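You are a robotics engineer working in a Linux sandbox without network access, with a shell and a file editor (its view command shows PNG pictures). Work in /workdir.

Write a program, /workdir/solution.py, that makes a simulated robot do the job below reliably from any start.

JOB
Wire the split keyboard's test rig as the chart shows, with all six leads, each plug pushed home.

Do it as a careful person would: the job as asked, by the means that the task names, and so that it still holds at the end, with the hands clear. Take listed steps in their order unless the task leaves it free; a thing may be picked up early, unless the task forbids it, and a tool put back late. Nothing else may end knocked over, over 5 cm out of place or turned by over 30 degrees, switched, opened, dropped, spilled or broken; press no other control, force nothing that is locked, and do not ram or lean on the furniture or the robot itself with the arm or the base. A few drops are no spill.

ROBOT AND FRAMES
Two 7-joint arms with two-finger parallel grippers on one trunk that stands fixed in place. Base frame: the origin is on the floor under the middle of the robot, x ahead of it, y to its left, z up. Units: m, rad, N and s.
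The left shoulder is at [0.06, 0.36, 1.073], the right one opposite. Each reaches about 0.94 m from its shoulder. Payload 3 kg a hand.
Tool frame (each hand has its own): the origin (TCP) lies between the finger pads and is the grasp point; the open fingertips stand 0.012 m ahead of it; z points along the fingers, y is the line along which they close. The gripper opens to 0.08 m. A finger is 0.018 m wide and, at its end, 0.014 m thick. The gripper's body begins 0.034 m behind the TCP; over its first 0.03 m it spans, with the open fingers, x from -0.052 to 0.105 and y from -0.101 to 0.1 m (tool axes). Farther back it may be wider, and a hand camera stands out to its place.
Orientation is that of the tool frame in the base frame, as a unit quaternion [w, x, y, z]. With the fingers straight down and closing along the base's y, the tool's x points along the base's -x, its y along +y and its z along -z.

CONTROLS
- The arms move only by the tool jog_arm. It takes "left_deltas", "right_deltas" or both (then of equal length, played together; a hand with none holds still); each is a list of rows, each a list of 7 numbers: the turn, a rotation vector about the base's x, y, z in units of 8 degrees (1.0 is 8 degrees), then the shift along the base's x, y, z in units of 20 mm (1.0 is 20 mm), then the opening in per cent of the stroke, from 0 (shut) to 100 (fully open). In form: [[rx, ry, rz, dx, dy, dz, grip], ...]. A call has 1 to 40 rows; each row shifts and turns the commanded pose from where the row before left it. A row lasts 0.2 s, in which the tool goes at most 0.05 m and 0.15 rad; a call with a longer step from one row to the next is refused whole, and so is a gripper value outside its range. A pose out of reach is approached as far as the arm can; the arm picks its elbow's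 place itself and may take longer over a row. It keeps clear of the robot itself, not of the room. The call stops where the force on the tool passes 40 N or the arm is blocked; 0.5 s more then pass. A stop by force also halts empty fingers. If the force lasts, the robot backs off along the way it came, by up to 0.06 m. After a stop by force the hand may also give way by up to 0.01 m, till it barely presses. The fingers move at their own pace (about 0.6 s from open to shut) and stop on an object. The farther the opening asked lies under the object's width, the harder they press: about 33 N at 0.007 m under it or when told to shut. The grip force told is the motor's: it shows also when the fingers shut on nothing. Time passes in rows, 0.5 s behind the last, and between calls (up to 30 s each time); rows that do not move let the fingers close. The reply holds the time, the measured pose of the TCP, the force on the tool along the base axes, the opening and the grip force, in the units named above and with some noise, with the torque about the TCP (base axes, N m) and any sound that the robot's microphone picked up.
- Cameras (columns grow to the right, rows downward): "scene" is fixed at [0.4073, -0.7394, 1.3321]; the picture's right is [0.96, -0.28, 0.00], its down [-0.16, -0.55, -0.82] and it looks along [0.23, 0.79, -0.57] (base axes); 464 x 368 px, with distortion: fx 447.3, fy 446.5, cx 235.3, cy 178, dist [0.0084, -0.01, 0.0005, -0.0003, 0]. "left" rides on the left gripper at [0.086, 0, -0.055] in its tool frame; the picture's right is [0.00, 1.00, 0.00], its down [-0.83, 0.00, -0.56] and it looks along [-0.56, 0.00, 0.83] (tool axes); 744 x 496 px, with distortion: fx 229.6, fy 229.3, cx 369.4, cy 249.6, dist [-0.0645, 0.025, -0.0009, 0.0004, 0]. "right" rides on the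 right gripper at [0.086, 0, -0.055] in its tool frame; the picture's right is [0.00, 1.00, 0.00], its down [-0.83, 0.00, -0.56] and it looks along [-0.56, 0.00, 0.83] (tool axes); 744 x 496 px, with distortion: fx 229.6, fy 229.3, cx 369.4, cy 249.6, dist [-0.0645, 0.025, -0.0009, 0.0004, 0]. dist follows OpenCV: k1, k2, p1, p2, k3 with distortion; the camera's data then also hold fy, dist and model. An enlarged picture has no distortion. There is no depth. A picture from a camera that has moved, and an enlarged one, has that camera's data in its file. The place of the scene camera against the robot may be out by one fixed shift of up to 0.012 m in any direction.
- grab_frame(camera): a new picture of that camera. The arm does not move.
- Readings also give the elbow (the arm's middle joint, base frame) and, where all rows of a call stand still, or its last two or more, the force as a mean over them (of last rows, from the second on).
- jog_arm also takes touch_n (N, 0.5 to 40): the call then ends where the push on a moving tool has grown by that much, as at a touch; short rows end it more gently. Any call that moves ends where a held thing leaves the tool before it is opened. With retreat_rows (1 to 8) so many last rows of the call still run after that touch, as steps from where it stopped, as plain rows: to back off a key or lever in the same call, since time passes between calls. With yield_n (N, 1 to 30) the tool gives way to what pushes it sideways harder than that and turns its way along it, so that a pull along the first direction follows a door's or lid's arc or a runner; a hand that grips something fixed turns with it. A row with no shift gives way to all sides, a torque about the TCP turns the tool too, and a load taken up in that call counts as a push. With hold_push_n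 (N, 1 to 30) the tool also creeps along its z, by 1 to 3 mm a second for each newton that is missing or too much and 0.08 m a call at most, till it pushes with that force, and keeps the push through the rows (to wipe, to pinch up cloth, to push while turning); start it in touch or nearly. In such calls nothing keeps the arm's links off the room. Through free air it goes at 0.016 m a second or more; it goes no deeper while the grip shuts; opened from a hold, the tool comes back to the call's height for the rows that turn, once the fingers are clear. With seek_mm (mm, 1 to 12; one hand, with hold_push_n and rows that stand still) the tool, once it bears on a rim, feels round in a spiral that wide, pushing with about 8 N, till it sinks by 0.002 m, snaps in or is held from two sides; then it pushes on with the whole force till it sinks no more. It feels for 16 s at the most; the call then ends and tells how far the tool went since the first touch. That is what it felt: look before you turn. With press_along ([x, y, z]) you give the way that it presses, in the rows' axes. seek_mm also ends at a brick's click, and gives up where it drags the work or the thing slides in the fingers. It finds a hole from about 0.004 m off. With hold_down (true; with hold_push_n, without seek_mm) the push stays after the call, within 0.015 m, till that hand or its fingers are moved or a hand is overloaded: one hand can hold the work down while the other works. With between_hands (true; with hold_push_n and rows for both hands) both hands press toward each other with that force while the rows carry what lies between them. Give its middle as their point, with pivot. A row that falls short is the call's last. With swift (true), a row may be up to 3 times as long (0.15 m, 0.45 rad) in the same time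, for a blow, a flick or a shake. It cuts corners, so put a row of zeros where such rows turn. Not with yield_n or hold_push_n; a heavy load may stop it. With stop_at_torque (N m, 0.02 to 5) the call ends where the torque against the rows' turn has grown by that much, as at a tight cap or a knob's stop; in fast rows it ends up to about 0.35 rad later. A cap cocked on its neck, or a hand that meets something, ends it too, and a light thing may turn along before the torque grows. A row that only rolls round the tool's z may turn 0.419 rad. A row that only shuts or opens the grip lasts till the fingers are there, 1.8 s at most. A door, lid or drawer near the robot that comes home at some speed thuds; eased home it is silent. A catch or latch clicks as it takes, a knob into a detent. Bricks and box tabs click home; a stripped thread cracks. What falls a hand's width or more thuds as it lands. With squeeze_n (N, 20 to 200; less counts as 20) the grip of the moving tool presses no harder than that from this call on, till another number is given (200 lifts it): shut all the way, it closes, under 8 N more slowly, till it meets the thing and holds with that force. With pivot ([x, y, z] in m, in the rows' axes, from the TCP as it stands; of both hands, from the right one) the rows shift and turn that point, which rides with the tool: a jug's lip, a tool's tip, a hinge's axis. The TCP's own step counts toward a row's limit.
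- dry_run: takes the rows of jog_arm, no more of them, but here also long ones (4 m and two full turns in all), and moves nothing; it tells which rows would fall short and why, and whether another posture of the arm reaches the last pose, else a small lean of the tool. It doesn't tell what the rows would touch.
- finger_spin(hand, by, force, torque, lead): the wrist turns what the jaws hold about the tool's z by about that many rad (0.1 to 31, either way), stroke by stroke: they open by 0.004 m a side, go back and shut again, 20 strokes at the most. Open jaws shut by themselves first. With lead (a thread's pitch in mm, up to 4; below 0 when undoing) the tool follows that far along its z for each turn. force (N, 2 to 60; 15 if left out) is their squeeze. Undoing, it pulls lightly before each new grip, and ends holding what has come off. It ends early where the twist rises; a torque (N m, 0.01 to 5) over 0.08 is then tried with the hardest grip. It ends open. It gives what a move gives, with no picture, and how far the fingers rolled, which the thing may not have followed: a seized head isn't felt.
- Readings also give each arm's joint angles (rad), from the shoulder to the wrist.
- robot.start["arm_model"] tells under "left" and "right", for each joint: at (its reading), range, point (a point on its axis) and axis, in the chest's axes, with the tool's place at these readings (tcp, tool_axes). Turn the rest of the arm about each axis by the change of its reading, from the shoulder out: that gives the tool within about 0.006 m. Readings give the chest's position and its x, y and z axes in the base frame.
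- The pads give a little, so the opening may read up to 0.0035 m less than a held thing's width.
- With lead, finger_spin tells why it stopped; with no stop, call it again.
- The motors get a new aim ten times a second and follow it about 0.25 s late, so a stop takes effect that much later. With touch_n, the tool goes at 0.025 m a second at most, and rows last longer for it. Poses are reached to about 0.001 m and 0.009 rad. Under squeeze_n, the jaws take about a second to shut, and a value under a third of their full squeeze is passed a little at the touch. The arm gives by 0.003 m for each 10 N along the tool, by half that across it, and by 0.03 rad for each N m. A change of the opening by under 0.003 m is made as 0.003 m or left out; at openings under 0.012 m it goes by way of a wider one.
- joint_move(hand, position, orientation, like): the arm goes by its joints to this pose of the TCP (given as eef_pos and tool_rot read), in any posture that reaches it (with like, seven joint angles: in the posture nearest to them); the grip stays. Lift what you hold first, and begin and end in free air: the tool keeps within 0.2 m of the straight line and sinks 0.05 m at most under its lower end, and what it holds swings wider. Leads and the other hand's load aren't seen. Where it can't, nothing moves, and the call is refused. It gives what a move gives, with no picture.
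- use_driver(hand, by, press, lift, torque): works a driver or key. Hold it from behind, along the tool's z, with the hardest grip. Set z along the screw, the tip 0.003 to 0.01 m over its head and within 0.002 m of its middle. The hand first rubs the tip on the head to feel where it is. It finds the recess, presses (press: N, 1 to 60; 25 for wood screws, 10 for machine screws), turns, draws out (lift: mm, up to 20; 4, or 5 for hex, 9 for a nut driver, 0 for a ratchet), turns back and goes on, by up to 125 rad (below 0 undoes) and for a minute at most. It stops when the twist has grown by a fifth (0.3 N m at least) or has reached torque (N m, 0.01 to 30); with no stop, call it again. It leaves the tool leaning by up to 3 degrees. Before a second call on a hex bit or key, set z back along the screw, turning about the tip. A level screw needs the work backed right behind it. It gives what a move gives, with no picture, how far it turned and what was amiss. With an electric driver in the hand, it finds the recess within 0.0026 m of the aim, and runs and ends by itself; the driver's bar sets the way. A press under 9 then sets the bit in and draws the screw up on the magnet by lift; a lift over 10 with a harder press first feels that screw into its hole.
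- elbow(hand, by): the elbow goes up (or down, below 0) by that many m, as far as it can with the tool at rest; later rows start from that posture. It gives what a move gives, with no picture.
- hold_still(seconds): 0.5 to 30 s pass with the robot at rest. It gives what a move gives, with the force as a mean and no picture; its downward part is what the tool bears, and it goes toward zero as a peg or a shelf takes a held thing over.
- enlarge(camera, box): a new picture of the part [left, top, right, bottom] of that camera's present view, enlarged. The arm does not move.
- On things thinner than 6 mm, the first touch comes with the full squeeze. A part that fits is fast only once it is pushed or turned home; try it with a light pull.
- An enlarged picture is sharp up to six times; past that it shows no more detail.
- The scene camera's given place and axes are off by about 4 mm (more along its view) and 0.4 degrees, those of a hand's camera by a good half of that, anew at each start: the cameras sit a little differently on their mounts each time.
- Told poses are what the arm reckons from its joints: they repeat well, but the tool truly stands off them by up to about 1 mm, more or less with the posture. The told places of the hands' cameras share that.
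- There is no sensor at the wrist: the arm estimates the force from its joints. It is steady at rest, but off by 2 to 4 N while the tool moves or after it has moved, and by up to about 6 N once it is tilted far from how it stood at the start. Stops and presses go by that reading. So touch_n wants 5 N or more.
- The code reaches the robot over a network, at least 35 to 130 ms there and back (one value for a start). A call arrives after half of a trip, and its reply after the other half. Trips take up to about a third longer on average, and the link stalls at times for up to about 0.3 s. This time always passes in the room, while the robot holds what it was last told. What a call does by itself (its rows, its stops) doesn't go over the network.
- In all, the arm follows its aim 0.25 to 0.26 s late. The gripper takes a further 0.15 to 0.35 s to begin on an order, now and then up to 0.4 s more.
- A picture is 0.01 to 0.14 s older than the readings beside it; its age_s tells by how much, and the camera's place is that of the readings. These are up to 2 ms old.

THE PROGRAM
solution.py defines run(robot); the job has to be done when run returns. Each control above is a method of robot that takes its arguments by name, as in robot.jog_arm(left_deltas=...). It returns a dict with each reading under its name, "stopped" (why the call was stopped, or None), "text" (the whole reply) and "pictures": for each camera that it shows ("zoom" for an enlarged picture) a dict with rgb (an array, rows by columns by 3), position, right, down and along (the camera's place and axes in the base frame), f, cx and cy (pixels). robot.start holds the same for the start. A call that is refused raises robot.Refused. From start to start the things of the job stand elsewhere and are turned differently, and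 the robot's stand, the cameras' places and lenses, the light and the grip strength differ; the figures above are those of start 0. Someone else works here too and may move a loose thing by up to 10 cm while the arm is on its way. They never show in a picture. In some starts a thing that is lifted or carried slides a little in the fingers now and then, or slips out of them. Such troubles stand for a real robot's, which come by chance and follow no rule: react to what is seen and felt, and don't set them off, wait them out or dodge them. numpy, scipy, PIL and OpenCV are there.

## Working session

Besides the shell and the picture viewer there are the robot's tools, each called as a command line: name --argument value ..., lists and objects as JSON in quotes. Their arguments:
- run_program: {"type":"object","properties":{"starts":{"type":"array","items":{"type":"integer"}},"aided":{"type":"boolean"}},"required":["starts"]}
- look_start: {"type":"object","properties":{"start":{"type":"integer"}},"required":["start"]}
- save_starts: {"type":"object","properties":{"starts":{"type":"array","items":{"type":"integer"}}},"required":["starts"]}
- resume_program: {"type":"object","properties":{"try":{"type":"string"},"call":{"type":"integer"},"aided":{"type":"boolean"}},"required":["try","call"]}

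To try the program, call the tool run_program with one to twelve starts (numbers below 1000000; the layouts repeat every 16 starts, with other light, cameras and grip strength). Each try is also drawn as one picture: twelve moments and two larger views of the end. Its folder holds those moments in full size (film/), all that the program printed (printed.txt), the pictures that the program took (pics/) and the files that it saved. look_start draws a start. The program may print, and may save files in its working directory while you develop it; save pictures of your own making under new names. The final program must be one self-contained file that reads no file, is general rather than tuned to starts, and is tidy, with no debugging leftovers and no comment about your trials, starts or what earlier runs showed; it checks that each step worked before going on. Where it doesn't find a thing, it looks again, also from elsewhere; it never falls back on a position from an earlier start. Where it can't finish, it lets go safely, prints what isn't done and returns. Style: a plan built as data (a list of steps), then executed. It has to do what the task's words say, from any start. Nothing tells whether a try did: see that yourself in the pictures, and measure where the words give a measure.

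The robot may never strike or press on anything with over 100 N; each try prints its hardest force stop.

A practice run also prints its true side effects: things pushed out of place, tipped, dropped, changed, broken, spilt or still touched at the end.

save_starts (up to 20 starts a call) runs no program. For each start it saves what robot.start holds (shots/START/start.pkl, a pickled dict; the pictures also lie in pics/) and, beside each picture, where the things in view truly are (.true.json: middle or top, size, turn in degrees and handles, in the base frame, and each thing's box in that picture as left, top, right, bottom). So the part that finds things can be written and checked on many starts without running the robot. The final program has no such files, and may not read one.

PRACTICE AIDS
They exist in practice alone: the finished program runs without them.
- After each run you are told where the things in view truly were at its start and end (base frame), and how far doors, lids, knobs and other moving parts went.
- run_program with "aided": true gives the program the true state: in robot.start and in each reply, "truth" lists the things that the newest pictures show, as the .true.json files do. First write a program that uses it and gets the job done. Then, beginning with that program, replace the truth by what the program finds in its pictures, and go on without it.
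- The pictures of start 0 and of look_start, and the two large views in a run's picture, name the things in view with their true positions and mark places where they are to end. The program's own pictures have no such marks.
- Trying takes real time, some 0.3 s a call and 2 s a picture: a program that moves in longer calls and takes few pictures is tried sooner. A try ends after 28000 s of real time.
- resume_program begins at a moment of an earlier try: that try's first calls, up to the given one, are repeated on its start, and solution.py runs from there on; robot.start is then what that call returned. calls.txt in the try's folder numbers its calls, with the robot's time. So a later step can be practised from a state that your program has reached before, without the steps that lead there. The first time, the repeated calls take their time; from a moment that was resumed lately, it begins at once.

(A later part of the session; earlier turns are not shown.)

```bash
cd /workdir && cat src/c_plugs.py
```

```text
# ---------------------------------------------------------------- plugs

Shape = namedtuple("Shape", "pin body wide thin")   # lengths of pin and body, the body's half sizes
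SHAPES = {
    "red": Shape(0.009, 0.026, 0.006, 0.006),
    "yellow": Shape(0.014, 0.025, 0.0055, 0.0055),
    "blue": Shape(0.014, 0.025, 0.0055, 0.0055),
    "white": Shape(0.009, 0.026, 0.008, 0.0045),
}
RELIEF = 0.011   # the sleeve between body and cord


@dataclass
class Plug:
    colour: str
    place: np.ndarray    # the middle of the body
    axes: np.ndarray     # columns: towards the pin, across the wide side, across the thin side
    quality: float = 0.0

    @property
    def shape(self):
        return SHAPES[self.colour]

    @property
    def along(self):
        return self.axes[:, 0]

    @property
    def is_round(self):
        return self.shape.wide == self.shape.thin

    @property
    def tip(self):
        return self.place + self.along * (self.shape.body / 2 + self.shape.pin)

    def moved(self, shift, axes):
        return Plug(self.colour, shift + axes @ self.place, axes @ self.axes, self.quality)


def plug_axes(azimuth, pitch, roll=0.0):
    """Axes of a plug that points at the azimuth and by the pitch downwards (degrees; arrays allowed)."""
    angles = np.stack(np.broadcast_arrays(azimuth, pitch, roll), -1)
    return Rotation.from_euler("ZYX", angles, degrees=True).as_matrix()


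def plug_likeness(view, colour, places, alongs):
    """For many guessed plugs: how well the colour fills body and relief and stays out of their surround."""
    shape = SHAPES[colour]
    half, edge = shape.body / 2, shape.wide + 0.003
    inside = [(a, b) for a in np.linspace(-half + 0.002, half - 0.002, 5) for b in (-0.0034, 0, 0.0034)]
    inside += [(-half - a, 0) for a in (0.003, 0.006, 0.009, 0.012, 0.016)]
    outside = [(a, b) for a in np.linspace(-half, half, 4) for b in (-edge, edge)]
    outside += [(-half - a, b) for a in (0.007, 0.012) for b in (-0.006, 0.006)]
    outside += [(half + 0.006, b) for b in (-0.004, 0, 0.004)] if colour != "white" else \
        [(half + 0.014, b) for b in (-0.003, 0, 0.003)]
    spots = np.array(inside + outside)
    weights = np.r_[np.full(len(inside), 1 / len(inside)), np.full(len(outside), -1 / len(outside))]
    across = unit(np.cross(alongs, places - view.place) + 1e-9)
    points = places[:, None] + spots[:, :1] * alongs[:, None] + spots[:, 1:] * across[:, None]
    return view.sample(view.colour(colour), points) @ weights


def spot_plugs(view, colour, low, high, z):
    """Plugs that seem to lie level at that height in a rectangle, best first."""
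    grid = level_grid(low, high, z, 0.001)
    thickness = cv2.distanceTransform((view.sample(view.colour(colour), grid) > 0.5).astype(np.uint8),
                                      cv2.DIST_L2, 3)
    thick = (thickness > 3.2) & (cv2.dilate(thickness, np.ones((21, 21), np.uint8)) < 17)
    places = grid[::2, ::2][thick[::2, ::2]]
    if not len(places):
        return []
    axes = plug_axes(np.arange(0, 360, 10), 0)
    scores = plug_likeness(view, colour, np.repeat(places, len(axes), 0),
                           np.tile(axes[:, :, 0], (len(places), 1))).reshape(len(places), -1)
    plugs = []
    for k in np.argsort(-scores.max(1)):
        if scores[k].max() < 0.55:
            break
        plug = Plug(colour, places[k], axes[scores[k].argmax()], scores[k].max())
        if all(np.linalg.norm(((plug.place - p.place) @ p.axes / [0.028, 0.010, 1])) > 1 for p in plugs):
            plugs.append(plug)
    return plugs


@lru_cache
def plug_edges(colour, flanks):
    """Short pieces of the edges of body and relief: their middles, their spans and the normals of their two faces."""
    _, body, wide, thin = SHAPES[colour]
    disc = CIRCLE[::2, [2, 0, 1]] * 1.015
    if wide == thin:
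        rings = [(body / 2, disc * wide), (0.0011 - body / 2, disc * wide), (-body / 2, disc * (wide - 0.0011))]
    else:
        section = np.array([[0, a * wide, b * thin] for a in (-1, 1) for b in (-1, 1)])
        rings = [(end * (body / 2 - 0.0002), section - 0.0002 * np.sign(section)) for end in (-1, 1)]
    pieces = []
    for part in (rings, [(-body / 2, disc * 0.0039), (-body / 2 - RELIEF, disc * 0.0025)]):
        corners = np.concatenate([ring + x * X for x, ring in part])
        hull = ConvexHull(corners)
        for face, k in np.ndindex(hull.neighbors.shape):
            normal, other = hull.equations[[face, hull.neighbors[face, k]], :3]
            start, end = corners[np.delete(hull.simplices[face], k)]
            if face < hull.neighbors[face, k] and normal @ other < 0.999 and (flanks or abs(end - start)[0] < 0.02):
                count = int(np.linalg.norm(end - start) / 0.0045) + 1
                span = (end - start) / count * np.sign(np.cross(normal, other) @ (end - start))
                pieces += [(start + (n + 0.5) / count * (end - start), span, normal, other) for n in range(count)]
    return np.array(pieces, np.float32).transpose(1, 0, 2)


def edge_support(view, colour, flanks, places, axes, reach):
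    """For many guessed poses: the lengths of the edges in sight, and how much of them the picture bears out."""
    middles, spans, normals, others = plug_edges(colour, flanks)
    sights = middles - np.einsum("ni,nij->nj", view.place - places, axes).astype(np.float32)[:, None]
    facing, other_facing = (sights * normals).sum(-1) < 0, (sights * others).sum(-1) < 0
    crease = facing & other_facing & ((normals * others).sum(-1) < 0.8) & (reach < 0.0008)
    under_cord = middles[:, 0] < 0.001 - SHAPES[colour].body / 2 - RELIEF
    guess, piece = np.nonzero((facing != other_facing) & ~under_cord | crease)
    facing, crease = facing[guess, piece], crease[guess, piece]
    across = np.cross(spans[piece], unit(sights[guess, piece])) * np.where(facing, -1, 1)[:, None]
    points = places[guess] + np.einsum("nij,nj->ni", axes[guess], middles[piece])
    inner = crease | (np.linalg.norm(middles[piece, 1:], axis=1) < 0.0042)
    lengths = np.linalg.norm(across, axis=1) * np.where(inner, 0.4, 1)
    outward = reach * np.einsum("nij,nj->ni", axes[guess], unit(across + 1e-9))
    inside, outside = (view.sample(view.tint(colour), points + side * outward) for side in (-1, 1))
    step = inside - outside
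    shading = ramp(abs(step[:, 1]), 0.03 + 100 * reach, 0.15 + 200 * reach) * (reach < 0.0008) * np.where(inner, 1, 0.4)
    support = np.maximum(shading, ramp(step[:, 0], 0.02, 0.2)) * ramp(inside[:, 0], -0.06, 0.04)
    return np.bincount(guess, lengths, len(places)), np.bincount(guess, lengths * support, len(places))


def fit_plug(views, colour, flanks, pose, low, high, reach, cost):
    """The plug whose edges best fit the views. pose turns rows of numbers between low and high into places and axes."""
    dice = np.random.default_rng(0)
    trials = dice.uniform(low, high, (12000, len(low))) * dice.choice([1, 1, 0.3], (12000, 1))
    for reach in np.geomspace(reach, 0.00025, 12):
        places, axes = pose(trials)
        lengths, borne = np.mean([edge_support(view, colour, flanks, places, axes, reach) for view in views], axis=0)
        best = trials[np.argsort(abs(trials) @ cost - (borne - 0.3 * lengths))[:60]]
        a, b, c = best[dice.integers(0, len(best), (3, 800))]
        noise = dice.normal(0, 20 * reach, a.shape) * np.subtract(high, low) * dice.choice([0.3, 0.3, 1, 1, 8], a.shape)
        trials = np.r_[best, np.clip(a + dice.uniform(0, 0.8, (800, 1)) ** 2 * (b - c) + noise, low, high)]
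    places, axes = pose(np.median(best[:9], axis=0)[None])
    quality = min(borne[0] / lengths[0] for lengths, borne in
                  (edge_support(view, colour, flanks, places, axes, 0.0004) for view in views))
    return Plug(colour, places[0], axes[0], quality)


def measure_lying(views, guess):
    """The plug's full pose from two or more views; the guess has to be about right as seen from the first."""
    sight = unit(guess.place - views[0].place)
    ways = np.array([guess.along, np.cross(Z, guess.along), sight / sight[2]])

    def pose(trials):
        return guess.place + trials[:, :3] @ ways, plug_axes(heading(guess.along) + trials[:, 3], *trials[:, 4:].T)

    roll = 0 if guess.is_round else 100
    return fit_plug(views, guess.colour, True, pose, [-0.01, -0.003, -0.003, -25, -25, -roll],
                    [0.01, 0.003, 0.04, 25, 75, roll], 0.003, np.zeros(6))


def measure_held(view, held, place, axes):
    """The plug's pose in the tool frame, from a picture of the fingers and the pose it last had."""
    half = held.shape.body / 2
    rear = held.place - half * held.along
    sight = unit(rear - (view.place - place) @ axes)
    ways = np.array([sight, Y, unit(np.cross(sight, Y))])

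    def pose(trials):
        turned = Rotation.from_euler("YZ", trials[:, 3:], degrees=True).as_matrix() @ held.axes
        return place + (rear + trials[:, :3] @ ways + half * turned[:, :, 0]) @ axes.T, axes @ turned

    span = np.array([0.02, 0.002, 0.009, 35, 2])
    plug = fit_plug([view], held.colour, False, pose, -span, span, 0.0007, np.array([4, 0, 2, 4, 1]) / 1000 / span)
    return plug.moved(-axes.T @ place, axes.T)
```

```bash
cd /workdir && cat src/d_arm.py
```

```text
# ---------------------------------------------------------------- arms

STROKE = 0.08
UPRIGHT = [np.array([0.3, 0.6, 0.0, 1.9, 0.0, 0.9, roll]) for roll in (1.2, -0.8, -2.8)]
WRIST_OVER = [np.array([0.5 - 0.5 * swivel, 0.9, swivel, 1.7, -2.4, 0.6, -0.3]) for swivel in (0.0, -0.5, -1.0)]


class Setback(Exception):
    """Something did not work out; the step may be tried afresh."""


def block(xs, ys, zs, spacing=0.012):
    ticks = [np.linspace(a, b, max(2, int(abs(b - a) / spacing) + 1)) for a, b in (xs, ys, zs)]
    points = np.stack(np.meshgrid(*ticks, indexing="ij"), -1).reshape(-1, 3)
    return points[np.any([np.isin(points[:, k], ends) for k, ends in enumerate((xs, ys, zs))], axis=0)]


HAND_BODY = np.concatenate([
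    block((-0.016, 0.016), (-0.100, 0.100), (-0.035, -0.045)),            # palm
    block((-0.024, 0.024), (-0.102, 0.102), (-0.055, -0.100), 0.02),
    block((-0.052, -0.029), (-0.018, 0.018), (-0.047, -0.082)),           # box opposite the camera
    [[x, y, z] for x, z in ((0.093, -0.050), (0.107, -0.069), (0.075, -0.059), (0.088, -0.082), (0.055, -0.075))
     for y in (-0.014, 0, 0.014)],                                        # camera
    *[CIRCLE[::2] * 0.044 + [0, 0, z] for z in (-0.111, -0.15)]])         # wrist


def finger_corners(gap):
    """Points on the two fingers in the tool frame, one array for each."""
    finger = np.array([[x, gap / 2 + share * thick, z] for z, thick in ((0.012, 0.014), (-0.007, 0.015), (-0.021, 0.020),
                                                                       (-0.035, 0.026))
                       for x in (-0.009, 0, 0.009) for share in (0, 0.5, 1)])
    return finger, finger * [1, -1, 1]


def box_distance(points, boxes):
    """For each set of points, how far it stays out of all boxes (low and high corners)."""
    points = points[..., None, :].astype(np.float32)
    return np.maximum(boxes[:, 0] - points, points - boxes[:, 1]).max(-1).min((-1, -2))


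class Kinematics:
    def __init__(self, start, hand):
        model = start["arm_model"][hand]
        chest, origin = np.array(start["chest axes"], float), np.array(start["chest position"], float)
        self.zero, self.range = np.array(model["at"], float), np.array(model["range"], float)
        self.points = np.array(model["point"]) @ chest + origin
        self.axes = unit(np.array(model["axis"]) @ chest)
        self.tcp = np.array(model["tcp"]) @ chest + origin
        self.tool = Rotation.from_matrix((np.array(model["tool_axes"]) @ chest).T).as_matrix()
        self.cross = np.cross(np.eye(3), self.axes[:, None])

    def forward(self, joints):
        """For rows of joint angles: the tool's places and axes, and the joints' points and axes."""
        spin, shift = np.tile(np.eye(3), (len(joints), 1, 1)), np.zeros((len(joints), 3))
        points, axes = [], []
        for k, angle in enumerate((joints - self.zero).T[:, :, None, None]):
            points.append(spin @ self.points[k] + shift)
            axes.append(spin @ self.axes[k])
            spin = spin @ (np.eye(3) + np.sin(angle) * self.cross[k] + (1 - np.cos(angle)) * self.cross[k] @ self.cross[k])
            shift = points[k] - spin @ self.points[k]
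        return spin @ self.tcp + shift, spin @ self.tool, np.stack(points, 1), np.stack(axes, 1)

    def inverse(self, places, tools, seeds):
        """Joint angles near the seeds for rows of poses, and a strain for each: infinite where out of reach."""
        joints, low, high = np.array(seeds, float), self.range[:, 0] + 0.06, self.range[:, 1] - 0.06
        low[3] = 0.6
        for n in range(45):
            place, tool, points, axes = self.forward(joints)
            error = np.c_[places - place, 0.3 * turn_between(tool, tools)]
            if n == 44 or (n > 15 and abs(error).max() < 2e-4):
                break
            ease = np.clip(np.minimum(joints - low, high - joints) / 0.3, 0.05, 1)
            jacobian = np.concatenate([np.cross(axes, place[:, None] - points), 0.3 * axes], 2).transpose(0, 2, 1)
            wish = (n < 15) * (0.1 * (seeds - joints) + 0.15 * (1 - ease) * np.sign(low + high - 2 * joints))
            weighted = (jacobian * ease[:, None]).transpose(0, 2, 1)
            rest = error[..., None] - jacobian @ wish[..., None]
            step = wish + (weighted @ np.linalg.solve(jacobian @ weighted + 3e-4 * np.eye(6), rest))[..., 0]
            joints = np.clip(joints + step / np.maximum(1, abs(step).max(1, keepdims=True) / 0.5), low, high)
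        tight = 1 - np.clip(np.minimum(joints - low, high - joints) / 0.4, 0, 1)
        strain = (tight ** 2).sum(1) + 0.15 * joints[:, 2] ** 2 + 0.5 * np.maximum(joints[:, 2], 0) ** 2
        return joints, np.where(abs(error).max(1) < 5e-4, strain, np.inf)

    def bulges(self, joints):
        """The middles of balls that wrap the wrist and the forearm."""
        place, tool, points, axes = self.forward(joints)
        wrist, elbow = points[:, 5], points[:, 3]
        return np.stack([place - 0.2 * tool[:, :, 2], wrist + 0.04 * axes[:, 5], wrist - 0.04 * axes[:, 5],
                         0.7 * wrist + 0.3 * elbow, 0.35 * wrist + 0.65 * elbow, elbow], 1)


class Hand:
    """One arm with its gripper and camera."""

    def __init__(self, station, name):
        self.station, self.name = station, name
        self.kinematics = Kinematics(station.readings, name)
        self.opening = self.gap
        self.mount, self.mat = np.zeros(6), None
        self.held = None    # the plug between the fingers, in the tool frame

    def reading(self, key):
        return np.array(self.station.readings[f"{self.name}_{key}"], float)

    @property
    def place(self):
        return self.reading("eef_pos")

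    @property
    def axes(self):
        return Rotation.from_quat(np.roll(self.reading("tool_rot"), -1)).as_matrix()

    @property
    def joints(self):
        return self.reading("joint angles")

    @property
    def gap(self):
        return float(self.reading("finger_gap"))

    def clearance(self, places, tools, joints=None, gap=None):
        """For rows of poses, the room (m) that is left beyond a safe margin."""
        boxes, bench = self.station.obstacles(), self.station.bench
        fingers = np.concatenate(finger_corners(self.gap if gap is None else gap))
        body, fingers = (places[:, None] + part @ tools.transpose(0, 2, 1) for part in (HAND_BODY, fingers))
        room = [box_distance(body, boxes) - 0.003, body[..., 2].min(1) - bench - 0.014,
                box_distance(fingers, boxes) - 0.001, fingers[..., 2].min(1) - bench + 0.004]
        if joints is not None:
            balls = self.kinematics.bulges(joints)
            room += [box_distance(balls, boxes) - 0.06, balls[..., 2].min(1) - bench - 0.07]
        return np.min(room, axis=0)

    def postures(self, places, tools, seeds, gap=None):
        """For rows of poses, the easiest joint angles and their strain: infinite where there are none that clear."""
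        count = len(seeds)
        places, tools = np.repeat(places, count, 0), np.repeat(tools, count, 0)
        joints, strain = self.kinematics.inverse(places, tools, np.tile(seeds, (len(places) // count, 1)))
        found = np.isfinite(strain)
        if found.any():
            strain[found] += np.where(self.clearance(places[found], tools[found], joints[found], gap) > 0, 0, np.inf)
        best = strain.reshape(-1, count).argmin(1) + np.arange(0, len(strain), count)
        return joints[best], strain[best]

    def jog(self, *poses, pace=0.04, opening=None, **options):
        """Straight moves through (place, axes) poses. Returns why the move was stopped, if it was."""
        self.opening = self.opening if opening is None else opening
        grip, rows = float(np.clip(100 * self.opening / STROKE, 0, 100)), []
        place, axes = self.place, self.axes
        for next_place, next_axes in poses or [(place, axes)]:
            shift, spin = next_place - place, turn_between(axes, next_axes)
            count = int(max(np.linalg.norm(shift) / pace, np.linalg.norm(spin) / 0.14)) + 1
            rows += [np.r_[spin / count / np.radians(8), shift / count / 0.02, grip].tolist()] * count
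            place, axes = next_place, next_axes
        for first in range(0, len(rows), 40):
            stopped = self.station.call("jog_arm", **{f"{self.name}_deltas": rows[first:first + 40]}, **options)
            if stopped:
                return stopped
        return None

    def glide(self, *poses, **options):
        """A jog through free air that has to arrive."""
        self.confirm(self.jog(*poses, **options), poses[-1][0])

    def swing(self, place, axes, seeds):
        """A move by the joints, by way of higher poses if the direct way is not clear."""
        start, start_axes = self.place, self.axes
        for rise in (0, 0.07, 0.15):
            height = max(start[2], place[2]) + rise
            places = np.array([at_height(start, height), at_height(place, height)] if rise else [start, place])
            first, first_strain = self.postures(places[:1], start_axes[None], [self.joints])
            second, second_strain = self.postures(places[1:], axes[None], seeds)
            if np.isinf(second_strain[0]) or (rise and np.isinf(first_strain[0])):
                continue
            path = np.linspace(first[0] if rise else self.joints, second[0], 16)[1:]
            if self.clearance(*self.kinematics.forward(path)[:2], path).min() < 0.004:
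                continue
            if rise:
                self.glide((places[0], start_axes))
            self.confirm(self.station.call(
                "joint_move", hand=self.name, position=places[1].tolist(), like=second[0].tolist(),
                orientation=np.roll(Rotation.from_matrix(axes).as_quat(), 1).tolist()), places[1])
            if rise:
                self.glide((place, axes))
            return
        raise Setback(f"the {self.name} arm has no clear way")

    def go(self, place, axes, seeds, opening=None):
        """To a pose in free air: straight if the arm can keep its posture, else by the joints."""
        shares = np.linspace(0, 1, 9)[1:, None]
        places = self.place + shares * (place - self.place)
        tools = Rotation.from_rotvec(shares * turn_between(self.axes, axes)).as_matrix() @ self.axes
        joints, strain = self.postures(places, tools, [self.joints], opening)
        upright = (joints[-1, 4] > -1.2) == (seeds[0][4] > -1.2)
        if strain.max() < 1.0 and upright and abs(np.diff(np.r_[[self.joints], joints], axis=0)).max() < 0.4:
            return self.glide((place, axes), opening=opening)
        self.swing(place, axes, seeds)
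        if opening is not None and abs(opening - self.opening) > 0.001:
            self.jog(opening=opening)

    def confirm(self, stopped, place):
        if self.held and self.gap < 0.005:
            self.held = None
            raise Setback("the plug slipped out of the fingers")
        if stopped or np.linalg.norm(self.place - place) > 0.01:
            raise Setback(f"the {self.name} arm fell short: {stopped}")

    def picture(self, around=None, size=0.045):
        """The camera's whole view, or an enlargement of what lies within the size of the points."""
        if around is None:
            picture = self.station.robot.grab_frame(camera=self.name)["pictures"][self.name]
        else:
            lens = self.lens()
            uv = lens.project(np.asarray(around)[:, None] + size * np.r_[np.eye(3), -np.eye(3)]).reshape(-1, 2)
            limit = np.array(lens.rgb.shape[1::-1])
            low = np.clip(uv.min(0), 0, limit - 40)
            high = np.clip(uv.max(0), low + 40, limit)
            box = [int(v) for v in np.r_[low, high]]
            picture = self.station.robot.enlarge(camera=self.name, box=box)["pictures"]["zoom"]
        return View(picture, self.name, self.axes, self.mount, self.mat)

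    def lens(self):
        """The camera as it stands now, without a new picture."""
        start = self.station.robot.start
        picture = dict(start["pictures"][self.name])
        spin = self.axes @ Rotation.from_quat(np.roll(start[f"{self.name}_tool_rot"], -1)).as_matrix().T
        picture["position"] = self.place + spin @ (np.array(picture["position"]) - start[f"{self.name}_eef_pos"])
        picture.update({key: spin @ picture[key] for key in ("right", "down", "along")})
        return View(picture, self.name, self.axes, self.mount)


class Station:
    """The robot, and what it knows of the bench and the rig."""

    def __init__(self, robot):
        self.robot, self.readings = robot, robot.start
        self.hands = {name: Hand(self, name) for name in HANDS}
        self.sockets = {}       # name: the middle of its mouth
        self.filled = set()     # the sockets that hold their plug
        self.top = 0.78         # the height of the rig's boxes, until it is measured

    @property
    def bench(self):
        return self.top - 0.04

    @property
    def middle(self):
        return self.sockets["tester USB"]

    def call(self, tool, **arguments):
        try:
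            self.readings = getattr(self.robot, tool)(**arguments)
        except self.robot.Refused as refusal:
            raise Setback(f"{tool} was refused: {refusal}") from refusal
        return self.readings["stopped"]

    def row(self, socket):
        """The front-row sockets of the box that has this socket, from left to right."""
        return np.array([self.sockets[name] for name in FRONT_ROW if name.split()[0] == socket.split()[0]])

    def obstacles(self):
        """Boxes (low and high corners) around the rig, the plugs in it and the furniture beside it."""
        if not self.sockets:
            return np.array([[[0.3, -1, 0], [2, 1, self.top + 0.03]]], np.float32)
        x, y, top = self.middle
        boxes = [((x + 0.13, y - 0.3, 0), (2, 2, top + 0.24)),                  # the charts
                 ((x - 0.12, -2, 0), (2, y - 0.40, top + 0.20)),                # the cabinet
                 ((x, -2, 0), (2, y - 0.45, top + 0.35)),                       # what stands on it
                 ((x - 0.24, y + 0.315, 0), (x - 0.115, 2, top - 0.012)),       # the tray
                 ((x - 0.24, y + 0.345, 0), (2, 2, top - 0.012))]               # its neighbours
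        for name in ("left", "tester", "right"):
            row = self.row(name)
            low, high = row.min(0), row.max(0)
            boxes.append(((low[0] - 0.019, low[1] - 0.026, 0), (2, high[1] + 0.026, top)))
            if name != "tester":
                boxes.append(((low[0] + 0.03, low[1] - 0.01, 0), (2, high[1] + 0.01, top + 0.016)))
        boxes += [(self.sockets[name] - [0.007, 0.008, 0], self.sockets[name] + [0.007, 0.008, 0.04])
                  for name in self.filled]
        return np.array(boxes, np.float32)
```

```bash
cd /workdir && cat src/e_job.py
```

```text
# ---------------------------------------------------------------- finding the rig

PARKED = np.array([0.37, 0.50, 0.97])


def park(hand):
    place = PARKED * [1, SIDE[hand.name], 1]
    if np.linalg.norm(hand.place - place) > 0.02:
        hand.go(place, attitude(-45 * SIDE[hand.name], 20), UPRIGHT, STROKE)


def take_turn(station, name):
    """That hand, with the other one out of its way."""
    for hand in station.hands.values():
        if hand.name != name:
            park(hand)
    return station.hands[name]


def look_at_rig(station, centre, looks):
    """Pictures from both hands; a look is (ahead, outward, height, tilt, roll) from the centre."""
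    views = []
    for name in HANDS:
        hand, side = take_turn(station, name), SIDE[name]
        for ahead, outward, height, tilt, roll in looks:
            hand.go(centre + [ahead, side * outward, height], attitude(0, tilt, side * roll),
                    WRIST_OVER if roll == 180 else UPRIGHT, STROKE)
            view = hand.picture()
            if hand.mat is None:
                view.mat = hand.mat = mat_colour(view, centre + [-0.2, -0.15, 0], centre + [-0.08, 0.15, 0], station.bench)
            views.append(view)
    return views


def survey(station):
    """Finds the twelve sockets and calibrates the hand cameras on them."""
    centre, views, found = np.array([0.74, 0.0, station.top]), [], None
    low, high = centre - [0.16, 0.45, 0], centre + [0.2, 0.45, 0]
    for ahead, outward, roll in ((-0.07, 0.05, 0), (-0.04, 0.10, 25), (-0.10, 0.0, -25)):
        views += look_at_rig(station, centre, [(ahead, outward, 0.19, 10, roll), (ahead, outward + 0.1, 0.17, 20, roll)])
        found = identify(views, low, high, station.top)
        if found:
            break
    if not found:
        raise Setback("the rig's sockets were not found")
    station.sockets = found[0]
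    for outward in (0.08, 0.11, 0.05):
        views = look_at_rig(station, station.middle, [(-0.07, outward, 0.12, 10, -50), (-0.07, outward, 0.12, 10, 60),
                                                      (-0.07, 0.02, 0.08, 70, 180)]) + views
        found = identify(views, station.middle - [0.05, 0.28, 0], station.middle + [0.08, 0.28, 0], station.top)
        if found:
            mounts, sockets, error = adjust(found[1], found[0], station.top)
            if error < 0.4:
                station.sockets, station.top = sockets, sockets["tester USB"][2]
                for name, hand in station.hands.items():
                    hand.mount = mounts[name]
                return
    raise Setback("the rig's sockets could not be measured")


# ---------------------------------------------------------------- taking a plug

GRIP_BACK = 0.016    # the grip, behind the body's front
GRIP_DEPTH = 0.0075  # the plug's axis, ahead of the TCP


def grip_angle(socket):
    """Between fingers and plug; the back row needs the hand to slope more, over the box's front."""
    return 72 if socket in FRONT_ROW else 66


def grasp_pose(hand, plug, angle):
    """The hand's pose for gripping a lying plug, with the camera on the cord's side."""
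    across = unit(np.cross(Z, plug.along))
    if not plug.is_round:
        face = max((sign * plug.axes[:, k] for k in (1, 2) for sign in (-1, 1)), key=lambda v: v @ across)
        across = unit(across + face)
    under = np.cross(across, plug.along)
    fingers = np.cos(np.radians(angle)) * plug.along + np.sin(np.radians(angle)) * under
    axes = np.c_[np.cross(across, fingers), across, fingers]
    place = plug.place + plug.along * (plug.shape.body / 2 - GRIP_BACK) - GRIP_DEPTH * fingers
    lowest = min((place + finger @ axes.T)[:, 2].min() for finger in finger_corners(2 * plug.shape.wide + 0.01))
    return place + Z * max(hand.station.bench - 0.001 - lowest, 0), axes


def clutter(view, plug):
    """The share of the fingers' way beside the plug that other cords cover."""
    across = unit(np.cross(Z, plug.along))
    along, aside = np.meshgrid(np.linspace(-0.012, 0.006, 10), plug.shape.wide + np.linspace(0.003, 0.019, 17))
    ways = [plug.place - 0.003 * Z + along[..., None] * plug.along + sign * aside[..., None] * across for sign in (-1, 1)]
    return sum(np.max([view.sample(view.colour(name), way) for name in SOCKETS], axis=0).mean() for way in ways)


def lying_plugs(hand, colour, spot, azimuth):
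    """Looks down on the bench around the spot. Returns the view and the loose plugs of that colour."""
    station = hand.station
    x, y, top = station.middle
    tilt, ahead = (-10, -0.16) if azimuth == 0 else (0, -0.14)
    hand.go(np.array([x + ahead, spot, top + 0.13]), attitude(azimuth, tilt), UPRIGHT, STROKE)
    view = hand.picture()
    plugs = spot_plugs(view, colour, (x - 0.30, max(spot - 0.25, y - 0.32)), (x - 0.01, min(spot + 0.25, y + 0.32)),
                       station.bench + SHAPES[colour].thin)
    return view, [plug for plug in plugs if plug.quality > 0.72]


def examine(hand, guess):
    """Measures a lying plug from two sides, with the camera as nearly over it as there is room for."""
    station, axes, views = hand.station, attitude(heading(guess.along), 8), []
    ahead = min(0.06, (station.middle[0] - 0.06 - guess.place[0]) / max(guess.along[0], 0.01))
    over = at_height(guess.place + ahead * guess.along, station.bench + 0.095)
    inward = axes[:, 1] * np.sign(axes[:, 1] @ (station.middle - 0.2 * X - over))
    for aside in (0.07, -0.005):
        hand.go(over + aside * inward, axes, UPRIGHT, STROKE)
        views.insert(0, hand.picture([guess.place], 0.04))
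    seen = spot_plugs(views[0], guess.colour, guess.place - 0.035, guess.place + 0.035, guess.place[2])
    if not seen:
        raise Setback("the plug is no longer where it was seen")
    plug = measure_lying(views, min(seen, key=lambda p: np.linalg.norm(p.place - guess.place) - 0.03 * p.quality))
    if plug.quality < 0.4:
        raise Setback("the plug could not be measured")
    return plug


def grasp(hand, plug, angle):
    place, axes = grasp_pose(hand, plug, angle)
    if np.isinf(hand.postures(place[None], axes[None], [hand.joints], 2 * plug.shape.wide + 0.01)[1][0]):
        raise Setback("there is no room to grip the plug")
    hand.glide((place + 0.06 * Z, axes), (place + 0.018 * Z, axes), pace=0.02, opening=2 * plug.shape.wide + 0.01)
    hand.jog((place, axes), pace=0.004, touch_n=8)
    hand.jog(opening=0)
    if hand.gap < 0.005:
        raise Setback("the fingers missed the plug")
    held = plug.moved(-hand.axes.T @ hand.place, hand.axes.T)
    along = unit(held.along * [1, 0, 1])
    hand.held = Plug(plug.colour, held.place * [1, 0, 1], np.c_[along, Y, np.cross(along, Y)])
    if abs(hand.gap - (2 * plug.shape.wide - 0.001)) > 0.0018:
        raise Setback("the fingers do not hold the plug squarely")


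def sight_held(hand):
    """Measures how the plug sits between the fingers now."""
    view = hand.picture([hand.place + hand.axes @ hand.held.place], 0.025)
    plug = measure_held(view, hand.held, hand.place, hand.axes)
    if plug.quality < 0.3:
        raise Setback("the plug was not made out between the fingers")
    hand.held = plug


# ---------------------------------------------------------------- carrying and plugging in

def nominal_hold(colour, angle):
    along = turn(Y, -angle) @ Z
    return Plug(colour, GRIP_DEPTH * Z + along * (GRIP_BACK - SHAPES[colour].body / 2), np.c_[along, Y, np.cross(along, Y)])


def plugging_attitude(hand, held, socket):
    """The hand's attitude that sets the held plug upright in the socket, its joint angles and their strain."""
    station = hand.station
    first, last = station.row(socket)[[0, -1]]
    square = heading(first - last) - 90
    swings = np.array([0, 6, -6, 12, -12, 18, -18] if held.is_round else [0, 2, -2, 4, -4])
    angle = np.degrees(np.arctan2(-held.along[0], held.along[2]))
    tools = np.array([attitude(square + swing, angle, 180) for swing in swings])
    places = station.sockets[socket] - Z * held.shape.pin - tools @ held.tip
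    joints, strain = hand.postures(places, tools, WRIST_OVER, 2 * held.shape.wide + 0.008)
    best = (strain + abs(swings) / 30).argmin()
    return tools[best], joints[best], strain[best] + abs(swings[best]) / 30


def choose_hand(station, colour, socket, spot):
    """The hand that most easily reaches both the socket and the plug's place."""
    def effort(hand):
        reach = hand.postures(at_height(spot, station.top + 0.03)[None], attitude(0, 15)[None], UPRIGHT, 0.02)[1][0]
        parked = abs(hand.place[1]) > PARKED[1] - 0.02
        return plugging_attitude(hand, nominal_hold(colour, grip_angle(socket)), socket)[2] + reach + 0.1 * parked \
            - SIDE[hand.name] * spot[1]
    return take_turn(station, min(station.hands.values(), key=effort).name)


def free_spot(view, station, colour, wished):
    """Where near the wished place a plug can lie clear of the other leads."""
    grid = level_grid(wished - [0.06, 0.1, 0], wished + [0.06, 0.1, 0], station.bench + 0.003, 0.002)
    cover = np.max([view.sample(view.colour(name), grid) for name in SOCKETS if name != colour], axis=0)
    cost = cv2.GaussianBlur(cover, (0, 0), 11) + 20 * (((grid - wished) * [1.6, 1, 0]) ** 2).sum(-1)
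    return grid.reshape(-1, 3)[cost.argmin()]


def hang_and_lay(hand, socket, wished):
    """Lifts the whole lead free and lays its other plug down again, pointing at the robot. Returns that place."""
    station, axes = hand.station, hand.axes
    above = at_height(wished, station.bench + 0.42)
    hand.glide((hand.place + 0.03 * Z, axes), pace=0.012)
    hand.glide((at_height(0.5 * (hand.place + above), station.bench + 0.2), axes), (above, axes), pace=0.022)
    landing = free_spot(hand.picture(), station, hand.held.colour, wished)
    tool, joints, strain = plugging_attitude(hand, hand.held, socket)
    if np.isinf(strain):
        raise Setback("the plug sits too crooked for its socket")
    away = unit((station.sockets[socket] - landing) * [1, 1, 0])
    above = at_height(landing - 0.045 * X - 0.02 * away, above[2])
    hand.swing(above, attitude(180, 10), UPRIGHT[-1:])
    hand.swing(above - 0.02 * Z, tool, [joints])
    hand.glide((at_height(above, station.bench + 0.33), tool), (at_height(above + 0.05 * away, station.bench + 0.27), tool),
               (at_height(above + 0.13 * away, station.bench + 0.15), tool), pace=0.015)
    return landing


def bring_round(hand, socket):
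    """Lifts a plug whose lead is already plugged in at its other end, and sets it upright."""
    station = hand.station
    hand.glide((hand.place + 0.03 * Z, hand.axes), pace=0.012)
    place = np.array([station.middle[0] - 0.11, hand.place[1], station.top + 0.1])
    hand.glide((place, hand.axes), pace=0.022)
    tool, joints, strain = plugging_attitude(hand, hand.held, socket)
    if np.isinf(strain):
        raise Setback("the plug sits too crooked for its socket")
    if hand.axes[0, 0] < 0.7:
        hand.swing(place, attitude(180, 10), UPRIGHT[-1:])
    hand.swing(place, tool, [joints])


def sight_socket(hand, socket):
    """The socket's place as this camera sees it now; the surveyed place if the ring is hidden."""
    known = hand.station.sockets[socket]
    view = hand.picture([known], 0.028)
    rings = find_rings(view, hand.held.colour, known - 0.026, known + 0.026, known[2], 0.0005)
    return rings[0][1] if rings else known


def insert(hand, socket):
    station, mouth = hand.station, hand.station.sockets[socket]
    tool = hand.axes
    hover = mouth + [-0.035, 0, 0.025] - tool @ hand.held.tip
    hand.glide((at_height(hover, max(hover[2], min(hand.place[2], mouth[2] + 0.11))), tool), (hover, tool), pace=0.02)
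    sight_held(hand)
    mouth = sight_socket(hand, socket)
    tool, _, strain = plugging_attitude(hand, hand.held, socket)
    if np.isinf(strain):
        raise Setback("the plug sits too crooked for its socket")
    touch = mouth - tool @ hand.held.tip
    hand.glide((touch + 0.016 * Z, tool), (touch + 0.004 * Z, tool), pace=0.008)
    station.call("jog_arm", hold_push_n=20, seek_mm=5, press_along=[0, 0, -1], **{f"{hand.name}_deltas": [[0] * 7] * 3})
    if "snap" not in station.readings["text"]:
        hand.jog((touch + 0.02 * Z, tool), pace=0.008)
        raise Setback("the plug did not go home")
    station.filled.add(socket)


def let_go(hand):
    """Opens the fingers a little and draws them back."""
    width, hand.held = hand.gap, None
    hand.jog(opening=max(width, 0.011) + 0.01)
    back = hand.place - 0.035 * hand.axes[:, 2]
    away = np.array([min(back[0], hand.station.middle[0] - 0.11), back[1], hand.station.top + 0.07])
    hand.jog((back, hand.axes), pace=0.012)
    hand.jog((away, hand.axes), (away + 0.07 * Z, hand.axes), pace=0.025)


def put_down(hand):
    """Lays the held plug on the bench in front of the rig."""
    station = hand.station
    x, y, top = station.middle
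    place = np.array([x - 0.12, np.clip(hand.place[1], y - 0.22, y + 0.22), top + 0.1])
    hand.glide((at_height(hand.place, max(hand.place[2], place[2])), hand.axes), (place, hand.axes), pace=0.022)
    if hand.axes[2, 2] > -0.7:
        hand.swing(place, attitude(180, 15), UPRIGHT[-1:])
    hand.glide((at_height(place, station.bench + 0.04), hand.axes), pace=0.02)
    hand.jog((at_height(place, station.bench + 0.014), hand.axes), pace=0.004, touch_n=8)


def recover(station):
    for hand in station.hands.values():
        if hand.held:
            put_down(hand)
        if hand.opening < 0.005 or hand.place[2] < station.top + 0.06:
            let_go(hand)


# ---------------------------------------------------------------- the plan

def plug_in_first(station, colour, socket, other):
    """Takes a loose lead by one plug and plugs that in."""
    mouth, middle = station.sockets[socket], station.middle
    towards, side = np.sign(station.sockets[other][1] - mouth[1]), np.sign(mouth[1] + station.sockets[other][1] - 2 * middle[1])
    spot = np.array([middle[0] - 0.1, (mouth[1] + station.sockets[other][1]) / 2, station.bench])
    hand = choose_hand(station, colour, socket, spot)
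    for shift in (0, 0.09, -0.09):
        view, plugs = lying_plugs(hand, colour, spot[1] + shift, 0)
        if plugs:
            break
    else:
        raise Setback(f"no loose {colour} plug was found")
    outermost = max(plugs, key=lambda plug: side * plug.place[1])
    guess = min((plug for plug in plugs if np.linalg.norm(plug.place - outermost.place) < 0.07),
                key=lambda plug: clutter(view, plug) - 2 * towards * plug.place[1])
    hand = choose_hand(station, colour, socket, guess.place)
    grasp(hand, examine(hand, guess), grip_angle(socket))
    station.landing = hang_and_lay(hand, socket, np.array([middle[0] - 0.16, mouth[1] + 0.14 * towards, station.bench]))
    insert(hand, socket)
    let_go(hand)


def plug_in_second(station, colour, socket, other):
    """Takes the free plug of the lead that is in the other socket and plugs it in."""
    if other not in station.filled:
        raise Setback("the lead's other end is not plugged in")
    spot = station.landing
    hand = choose_hand(station, colour, socket, spot)
    for shift, azimuth in ((0, 180), (0, 0), (0.06, 180), (-0.06, 180)):
        view, plugs = lying_plugs(hand, colour, spot[1] + shift, azimuth)
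        plugs = [plug for plug in plugs if np.linalg.norm(plug.place - spot) < 0.16]
        if plugs:
            break
    else:
        raise Setback(f"the free {colour} plug was not found")
    guess = min(plugs, key=lambda plug: np.linalg.norm(plug.place - spot))
    grasp(hand, examine(hand, guess), grip_angle(socket))
    bring_round(hand, socket)
    insert(hand, socket)
    let_go(hand)


def clear_hands(station):
    for hand in station.hands.values():
        park(hand)


CHART = (("red", "tester POWER L", "left POWER"),
         ("red", "tester POWER R", "right POWER"),
         ("white", "tester USB", "left USB"),
         ("yellow", "tester SCAN L", "left SCAN"),
         ("yellow", "tester SCAN R", "right SCAN"),
         ("blue", "left LINK", "right LINK"))

Step = namedtuple("Step", "title action arguments")


def make_plan():
    plan = [Step("find the rig", survey, ())]
    for colour, first, second in CHART:
        plan += [Step(f"plug a {colour} lead into {first}", plug_in_first, (colour, first, second)),
                 Step(f"plug its other end into {second}", plug_in_second, (colour, second, first))]
    return plan + [Step("clear the hands", clear_hands, ())]


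def carry_out(station, step, attempts=2):
    for _ in range(attempts):
        try:
            recover(station)
            step.action(station, *step.arguments)
            return True
        except Setback as setback:
            print(f"{step.title}: {setback}")
    return False


def run(robot):
    station = Station(robot)
    for step in make_plan():
        if not carry_out(station, step):
            print("Not done:", step.title)
            return
```

```bash
cd /workdir && cat devwrap.py obs.py lg.sh ob.py vd.py lib.py
```

```text
# ================= dev only
import pickle as _pk, copy as _cp, time as _tm, traceback as _tb, os as _os
np.set_printoptions(precision=4, suppress=True, linewidth=200)
_LOG = open('log.txt', 'w'); _N = [0, 0.0]
def _log(*a): print(*a, file=_LOG, flush=True)
def _slim(o):
    if isinstance(o, View): o = _cp.copy(o); o.maps = {}; return ('View', dict(o.__dict__))
    if isinstance(o, Plug): return ('Plug', dict(o.__dict__))
    if isinstance(o, Hand): return ('Hand', dict(name=o.name, readings={k: v for k, v in o.station.readings.items() if k not in ('pictures',)}, held=_slim(o.held), mount=o.mount, mat=o.mat))
    if isinstance(o, Station): return ('Station', {k: _slim(v) for k, v in o.__dict__.items() if k not in ('robot', 'readings')})
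    if isinstance(o, (list, tuple)): return [_slim(x) for x in o]
    if isinstance(o, dict): return {k: _slim(v) for k, v in o.items()}
    return o
def _show(o):
    if isinstance(o, Plug):
        e = Rotation.from_matrix(o.axes).as_euler('ZYX', degrees=True)
        return '<%s %s az%.0f p%.1f r%.0f q%.2f>' % (o.colour, o.place, *e, o.quality)
    if isinstance(o, Hand): return o.name + (' held(%s ang %.1f q%.2f)' % (o.held.place * 1000, np.degrees(np.arctan2(-o.held.along[0], o.held.along[2])), o.held.quality) if o.held else '')
    if isinstance(o, (View, Station)): return '.'
    if isinstance(o, (list, tuple)): return '[' + ' '.join(_show(x) for x in o) + ']'
    if isinstance(o, np.ndarray) and o.ndim > 1: return 'M'
    if isinstance(o, float): return '%.4f' % o
    return str(o)[:200]
_OBS = [False]; _VIEWS = []; _TRUTH = [None]
_os.makedirs('dump', exist_ok=True)
def _watch(name, dump=False):
    if name not in globals(): return
    f = globals()[name]
    def g(*a, **k):
        t = _tm.process_time(); n0 = len(_VIEWS); pre = _slim(a) if dump else None; r = None
        if name.startswith(('plug_in', 'recover', 'inspect', 'press')): _log('==', _N[0], name, _show(a))
        try:
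            r = f(*a, **k); return r
        except Setback as e:
            _log('  !!', name, e); raise
        finally:
            _log('  >', _N[0], name, _show(a), '->', _show(r), 'cpu %.1f' % (_tm.process_time() - t))
            if dump: _pk.dump(dict(args=pre, after=_slim(a), result=_slim(r), views=_slim(_VIEWS[n0:]), truth=_TRUTH[0]), open('dump/%03d_%s.pkl' % (_N[0], name), 'wb'))
    globals()[name] = g
for _n in ('lying_plugs', 'examine', 'sight_held', 'sight_socket', 'survey', 'free_spot', 'standing_plug', 'inspect'): _watch(_n, True)
for _n in ('grasp', 'hang_and_lay', 'bring_round', 'insert', 'let_go', 'put_down', 'plug_in_first', 'plug_in_second', 'choose_hand', 'clutter', 'recover'): _watch(_n)
_pic = Hand.picture
def _pic2(self, *a, **k):
    v = _pic(self, *a, **k); _VIEWS.append(v); return v
Hand.picture = _pic2
class _Rob:
    def __init__(s, r): s._r = r; s.start = r.start; s.Refused = r.Refused
    def __getattr__(s, n):
        def f(**k):
            _N[0] += 1
            try: o = getattr(s._r, n)(**k)
            except s.Refused as e: _log(_N[0], n, 'REFUSED', e); raise
            if o.get('truth'): _TRUTH[0] = o['truth']
            if 'left_eef_pos' in o:
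                h = k.get('hand') or ('left' if 'left_deltas' in k else 'right'); _N[1] = o['time_s']
                ex = [l for l in o['text'].split('\n') if 'heard' in l or 'first touch' in l]
                z = Rotation.from_quat(np.roll(o[h + '_tool_rot'], -1)).as_matrix()[:, 2]
                _log(_N[0], 't%.0f' % o['time_s'], n[:5], h[0], len(k.get(h + '_deltas', ())), o[h + '_eef_pos'], 'z', z.round(2), 'gap', o[h + '_finger_gap'], 'F', o[h + '_wrist_force'], 'q', np.round(o[h + '_joint angles'], 2), 'STOP %s' % o['stopped'] if o['stopped'] else '', *ex)
                if _OBS[0] and _N[0] > 22 and n != 'hold_still':
                    other = 'left' if h == 'right' else 'right'
                    if abs(o[other + '_eef_pos'][1]) > 0.47:
                        pic = s._r.enlarge(camera=other, box=[190, 70, 560, 320])['pictures']['zoom']
                        _os.makedirs('obs', exist_ok=True); cv2.imwrite('obs/%03d.jpg' % _N[0], pic['rgb'][:, :, ::-1])
            else: _log(_N[0], n, k.get('box', ''))
            return o
        return f
_run = run
def run(robot):
    try: _run(_Rob(robot))
    except Exception: _log(_tb.format_exc()); raise
_OBS[0]=True
#!/bin/bash
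# short log
grep -v "^[0-9]* \(grab\|enlarge\)\|recover\|clutter\|choose_hand" /workdir/runs/$1/log.txt | sed -e 's/ q \[[^]]*\]//' -e 's/ cpu [0-9.]*//' -e 's/  */ /g' -e 's/STOP stopped in row/STOP/' | awk -v a=$2 -v b=$3 '{n=($1=="=="||$1==">")?$2:$1; if(n+0>0)m=n+0; if(m>=a&&m<=b)print}' | cut -c1-${4:-200}
from mont import mont
import sys,glob,cv2
run,a,b=sys.argv[1],int(sys.argv[2]),int(sys.argv[3]); sc=float(sys.argv[4]) if len(sys.argv)>4 else 0.42
fs=[f for f in sorted(glob.glob(f'/workdir/runs/{run}/obs/*.jpg')) if a<=int(f[-7:-4])<=b]
mont([cv2.imread(f)[::-1,::-1] for f in fs],'view/a.png',int(2.5/sc+.5) if sc>.3 else 8,sc,[f[-7:-4] for f in fs])
from lib import *
import sys
ims=[];lab=[]
sc=float(sys.argv[1]); cols=int(sys.argv[2])
for pat in sys.argv[3:]:
  for f in dumps(pat):
    d=load(f); n=f.split('/')[-1][4:-4]
    for v in d['views']:
        P=[]
        if n=='examine' and d['result']: P=[d['result']]
        if n=='sight_held': h=d['after'][0]; P=[h.held.moved(h.place,h.axes)]
        if n=='lying_plugs' and d['result']: P=d['result'][1]
        if n=='standing_plug' and d['result']: P=[d['result']]
        im=draw(v,P)
        if n=='sight_socket':
            for u in v.project(d['result']+RING_RADIUS*CIRCLE): cv2.circle(im,(int(u[0]),int(u[1])),2,(255,0,255),-1)
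        if n in('examine','sight_held') and P: print(tag(f),n,ppr(P[0]),near_truth(d,P[0]))
        ims.append(im); lab.append(tag(f))
mont(ims,'view/a.png',cols,sc,lab)
import glob
exec(''.join(open(f).read() for f in sorted(glob.glob('/workdir/src/[a-e]_*.py'))))
import pickle, time, json
from mont import mont
np.set_printoptions(precision=4,suppress=True,linewidth=170)
def q2R(q): return Rotation.from_quat([q[1],q[2],q[3],q[0]]).as_matrix()
SURV=(16,17,18,19,20,22,24,25,28,29,30,31)
def survey(s):
    L=pickle.load(open(f'/workdir/runs/006_start{s}/survey.pkl','rb'))
    V=[View(l['pic'],l['h'],q2R(l['rot'])) for l in L]
    c=np.array(L[1]['pos'])
    for k in (0,6):
        m=mat_colour(V[k+1],c+[-0.06,-0.15,0],c+[0.1,0.15,0],0.74)
        for v in V[k:k+6]: v.mat=m
    T={}
    for l in L:
        tr=l['truth']; tr=tr['things'] if isinstance(tr,dict) else tr
        for t in tr:
            if 'plug' in t['name']: T[tuple(t['centre'])]=t
    return V,list(T.values())
def draw(v,plugs,im=None):
    im=v.rgb[:,:,::-1].copy() if im is None else im
    for p in plugs:
        P,N=outline(v,p)
        for u in v.project(P): cv2.circle(im,(int(u[0]*8),int(u[1]*8)),8,(255,0,255),-1,cv2.LINE_AA,3)
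        a,b=v.project([p.place,p.tip]); cv2.line(im,tuple(a.astype(int).tolist()),tuple(b.astype(int).tolist()),(0,0,0),1)
    return im
def ppr(p):
    e=Rotation.from_matrix(p.axes).as_euler('ZYX',degrees=True)
    return '%s (%.4f %.4f %.4f) az %.0f pitch %.1f roll %.0f q %.2f'%(p.colour,*p.place,*e,p.quality)
def fat(o):
    if isinstance(o,tuple) and len(o)==2 and o[0]=='View': v=View.__new__(View); v.__dict__.update(o[1]); v.maps={}; return v
    if isinstance(o,tuple) and len(o)==2 and o[0]=='Plug': return Plug(**o[1])
    if isinstance(o,tuple) and len(o)==2 and o[0] in('Hand','Station'):
        class H: pass
        h=H(); h.__dict__.update({k:fat(v) for k,v in o[1].items()})
        if o[0]=='Hand':
            h.place=np.array(h.readings[h.name+'_eef_pos']); h.axes=q2R(h.readings[h.name+'_tool_rot']); h.gap=h.readings[h.name+'_finger_gap']
        return h
    if isinstance(o,(list,tuple)): return [fat(x) for x in o]
    if isinstance(o,dict): return {k:fat(v) for k,v in o.items()}
    return o
def load(f):
    d=pickle.load(open(f,'rb')); t=d.pop('truth'); d=fat(d); d['truth']=(t['things'] if isinstance(t,dict) else t) or []; return d
def near_truth(d,p):
    c=p.place+p.along*(p.shape.pin-0.011)/2
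    T=[t for t in d['truth'] if t['name']==p.colour+' plug']
    if not T: return None
    t=min(T,key=lambda t:np.linalg.norm(t['centre']-c)); return (c-t['centre'])*1000
def dumps(pat): return sorted(glob.glob('/workdir/runs/'+pat))
def tag(f): p=f.split('/'); return p[-3].replace('start','')+':'+p[-1][:3]

def outline(v,p):
    m,s,a,b=plug_edges(p.colour,True); si=m-(v.place-p.place)@p.axes
    fa,fb=(si*a).sum(1)<0,(si*b).sum(1)<0
    k=(fa!=fb)|(fa&fb&((a*b).sum(1)<0.8))
    return p.place+np.r_[m[k]-s[k]/4,m[k]+s[k]/4]@p.axes.T,None
def hpr(p): return '%s ang %.1f q%.2f'%((p.place*1000).round(1),np.degrees(np.arctan2(-p.along[0],p.along[2])),p.quality)
```

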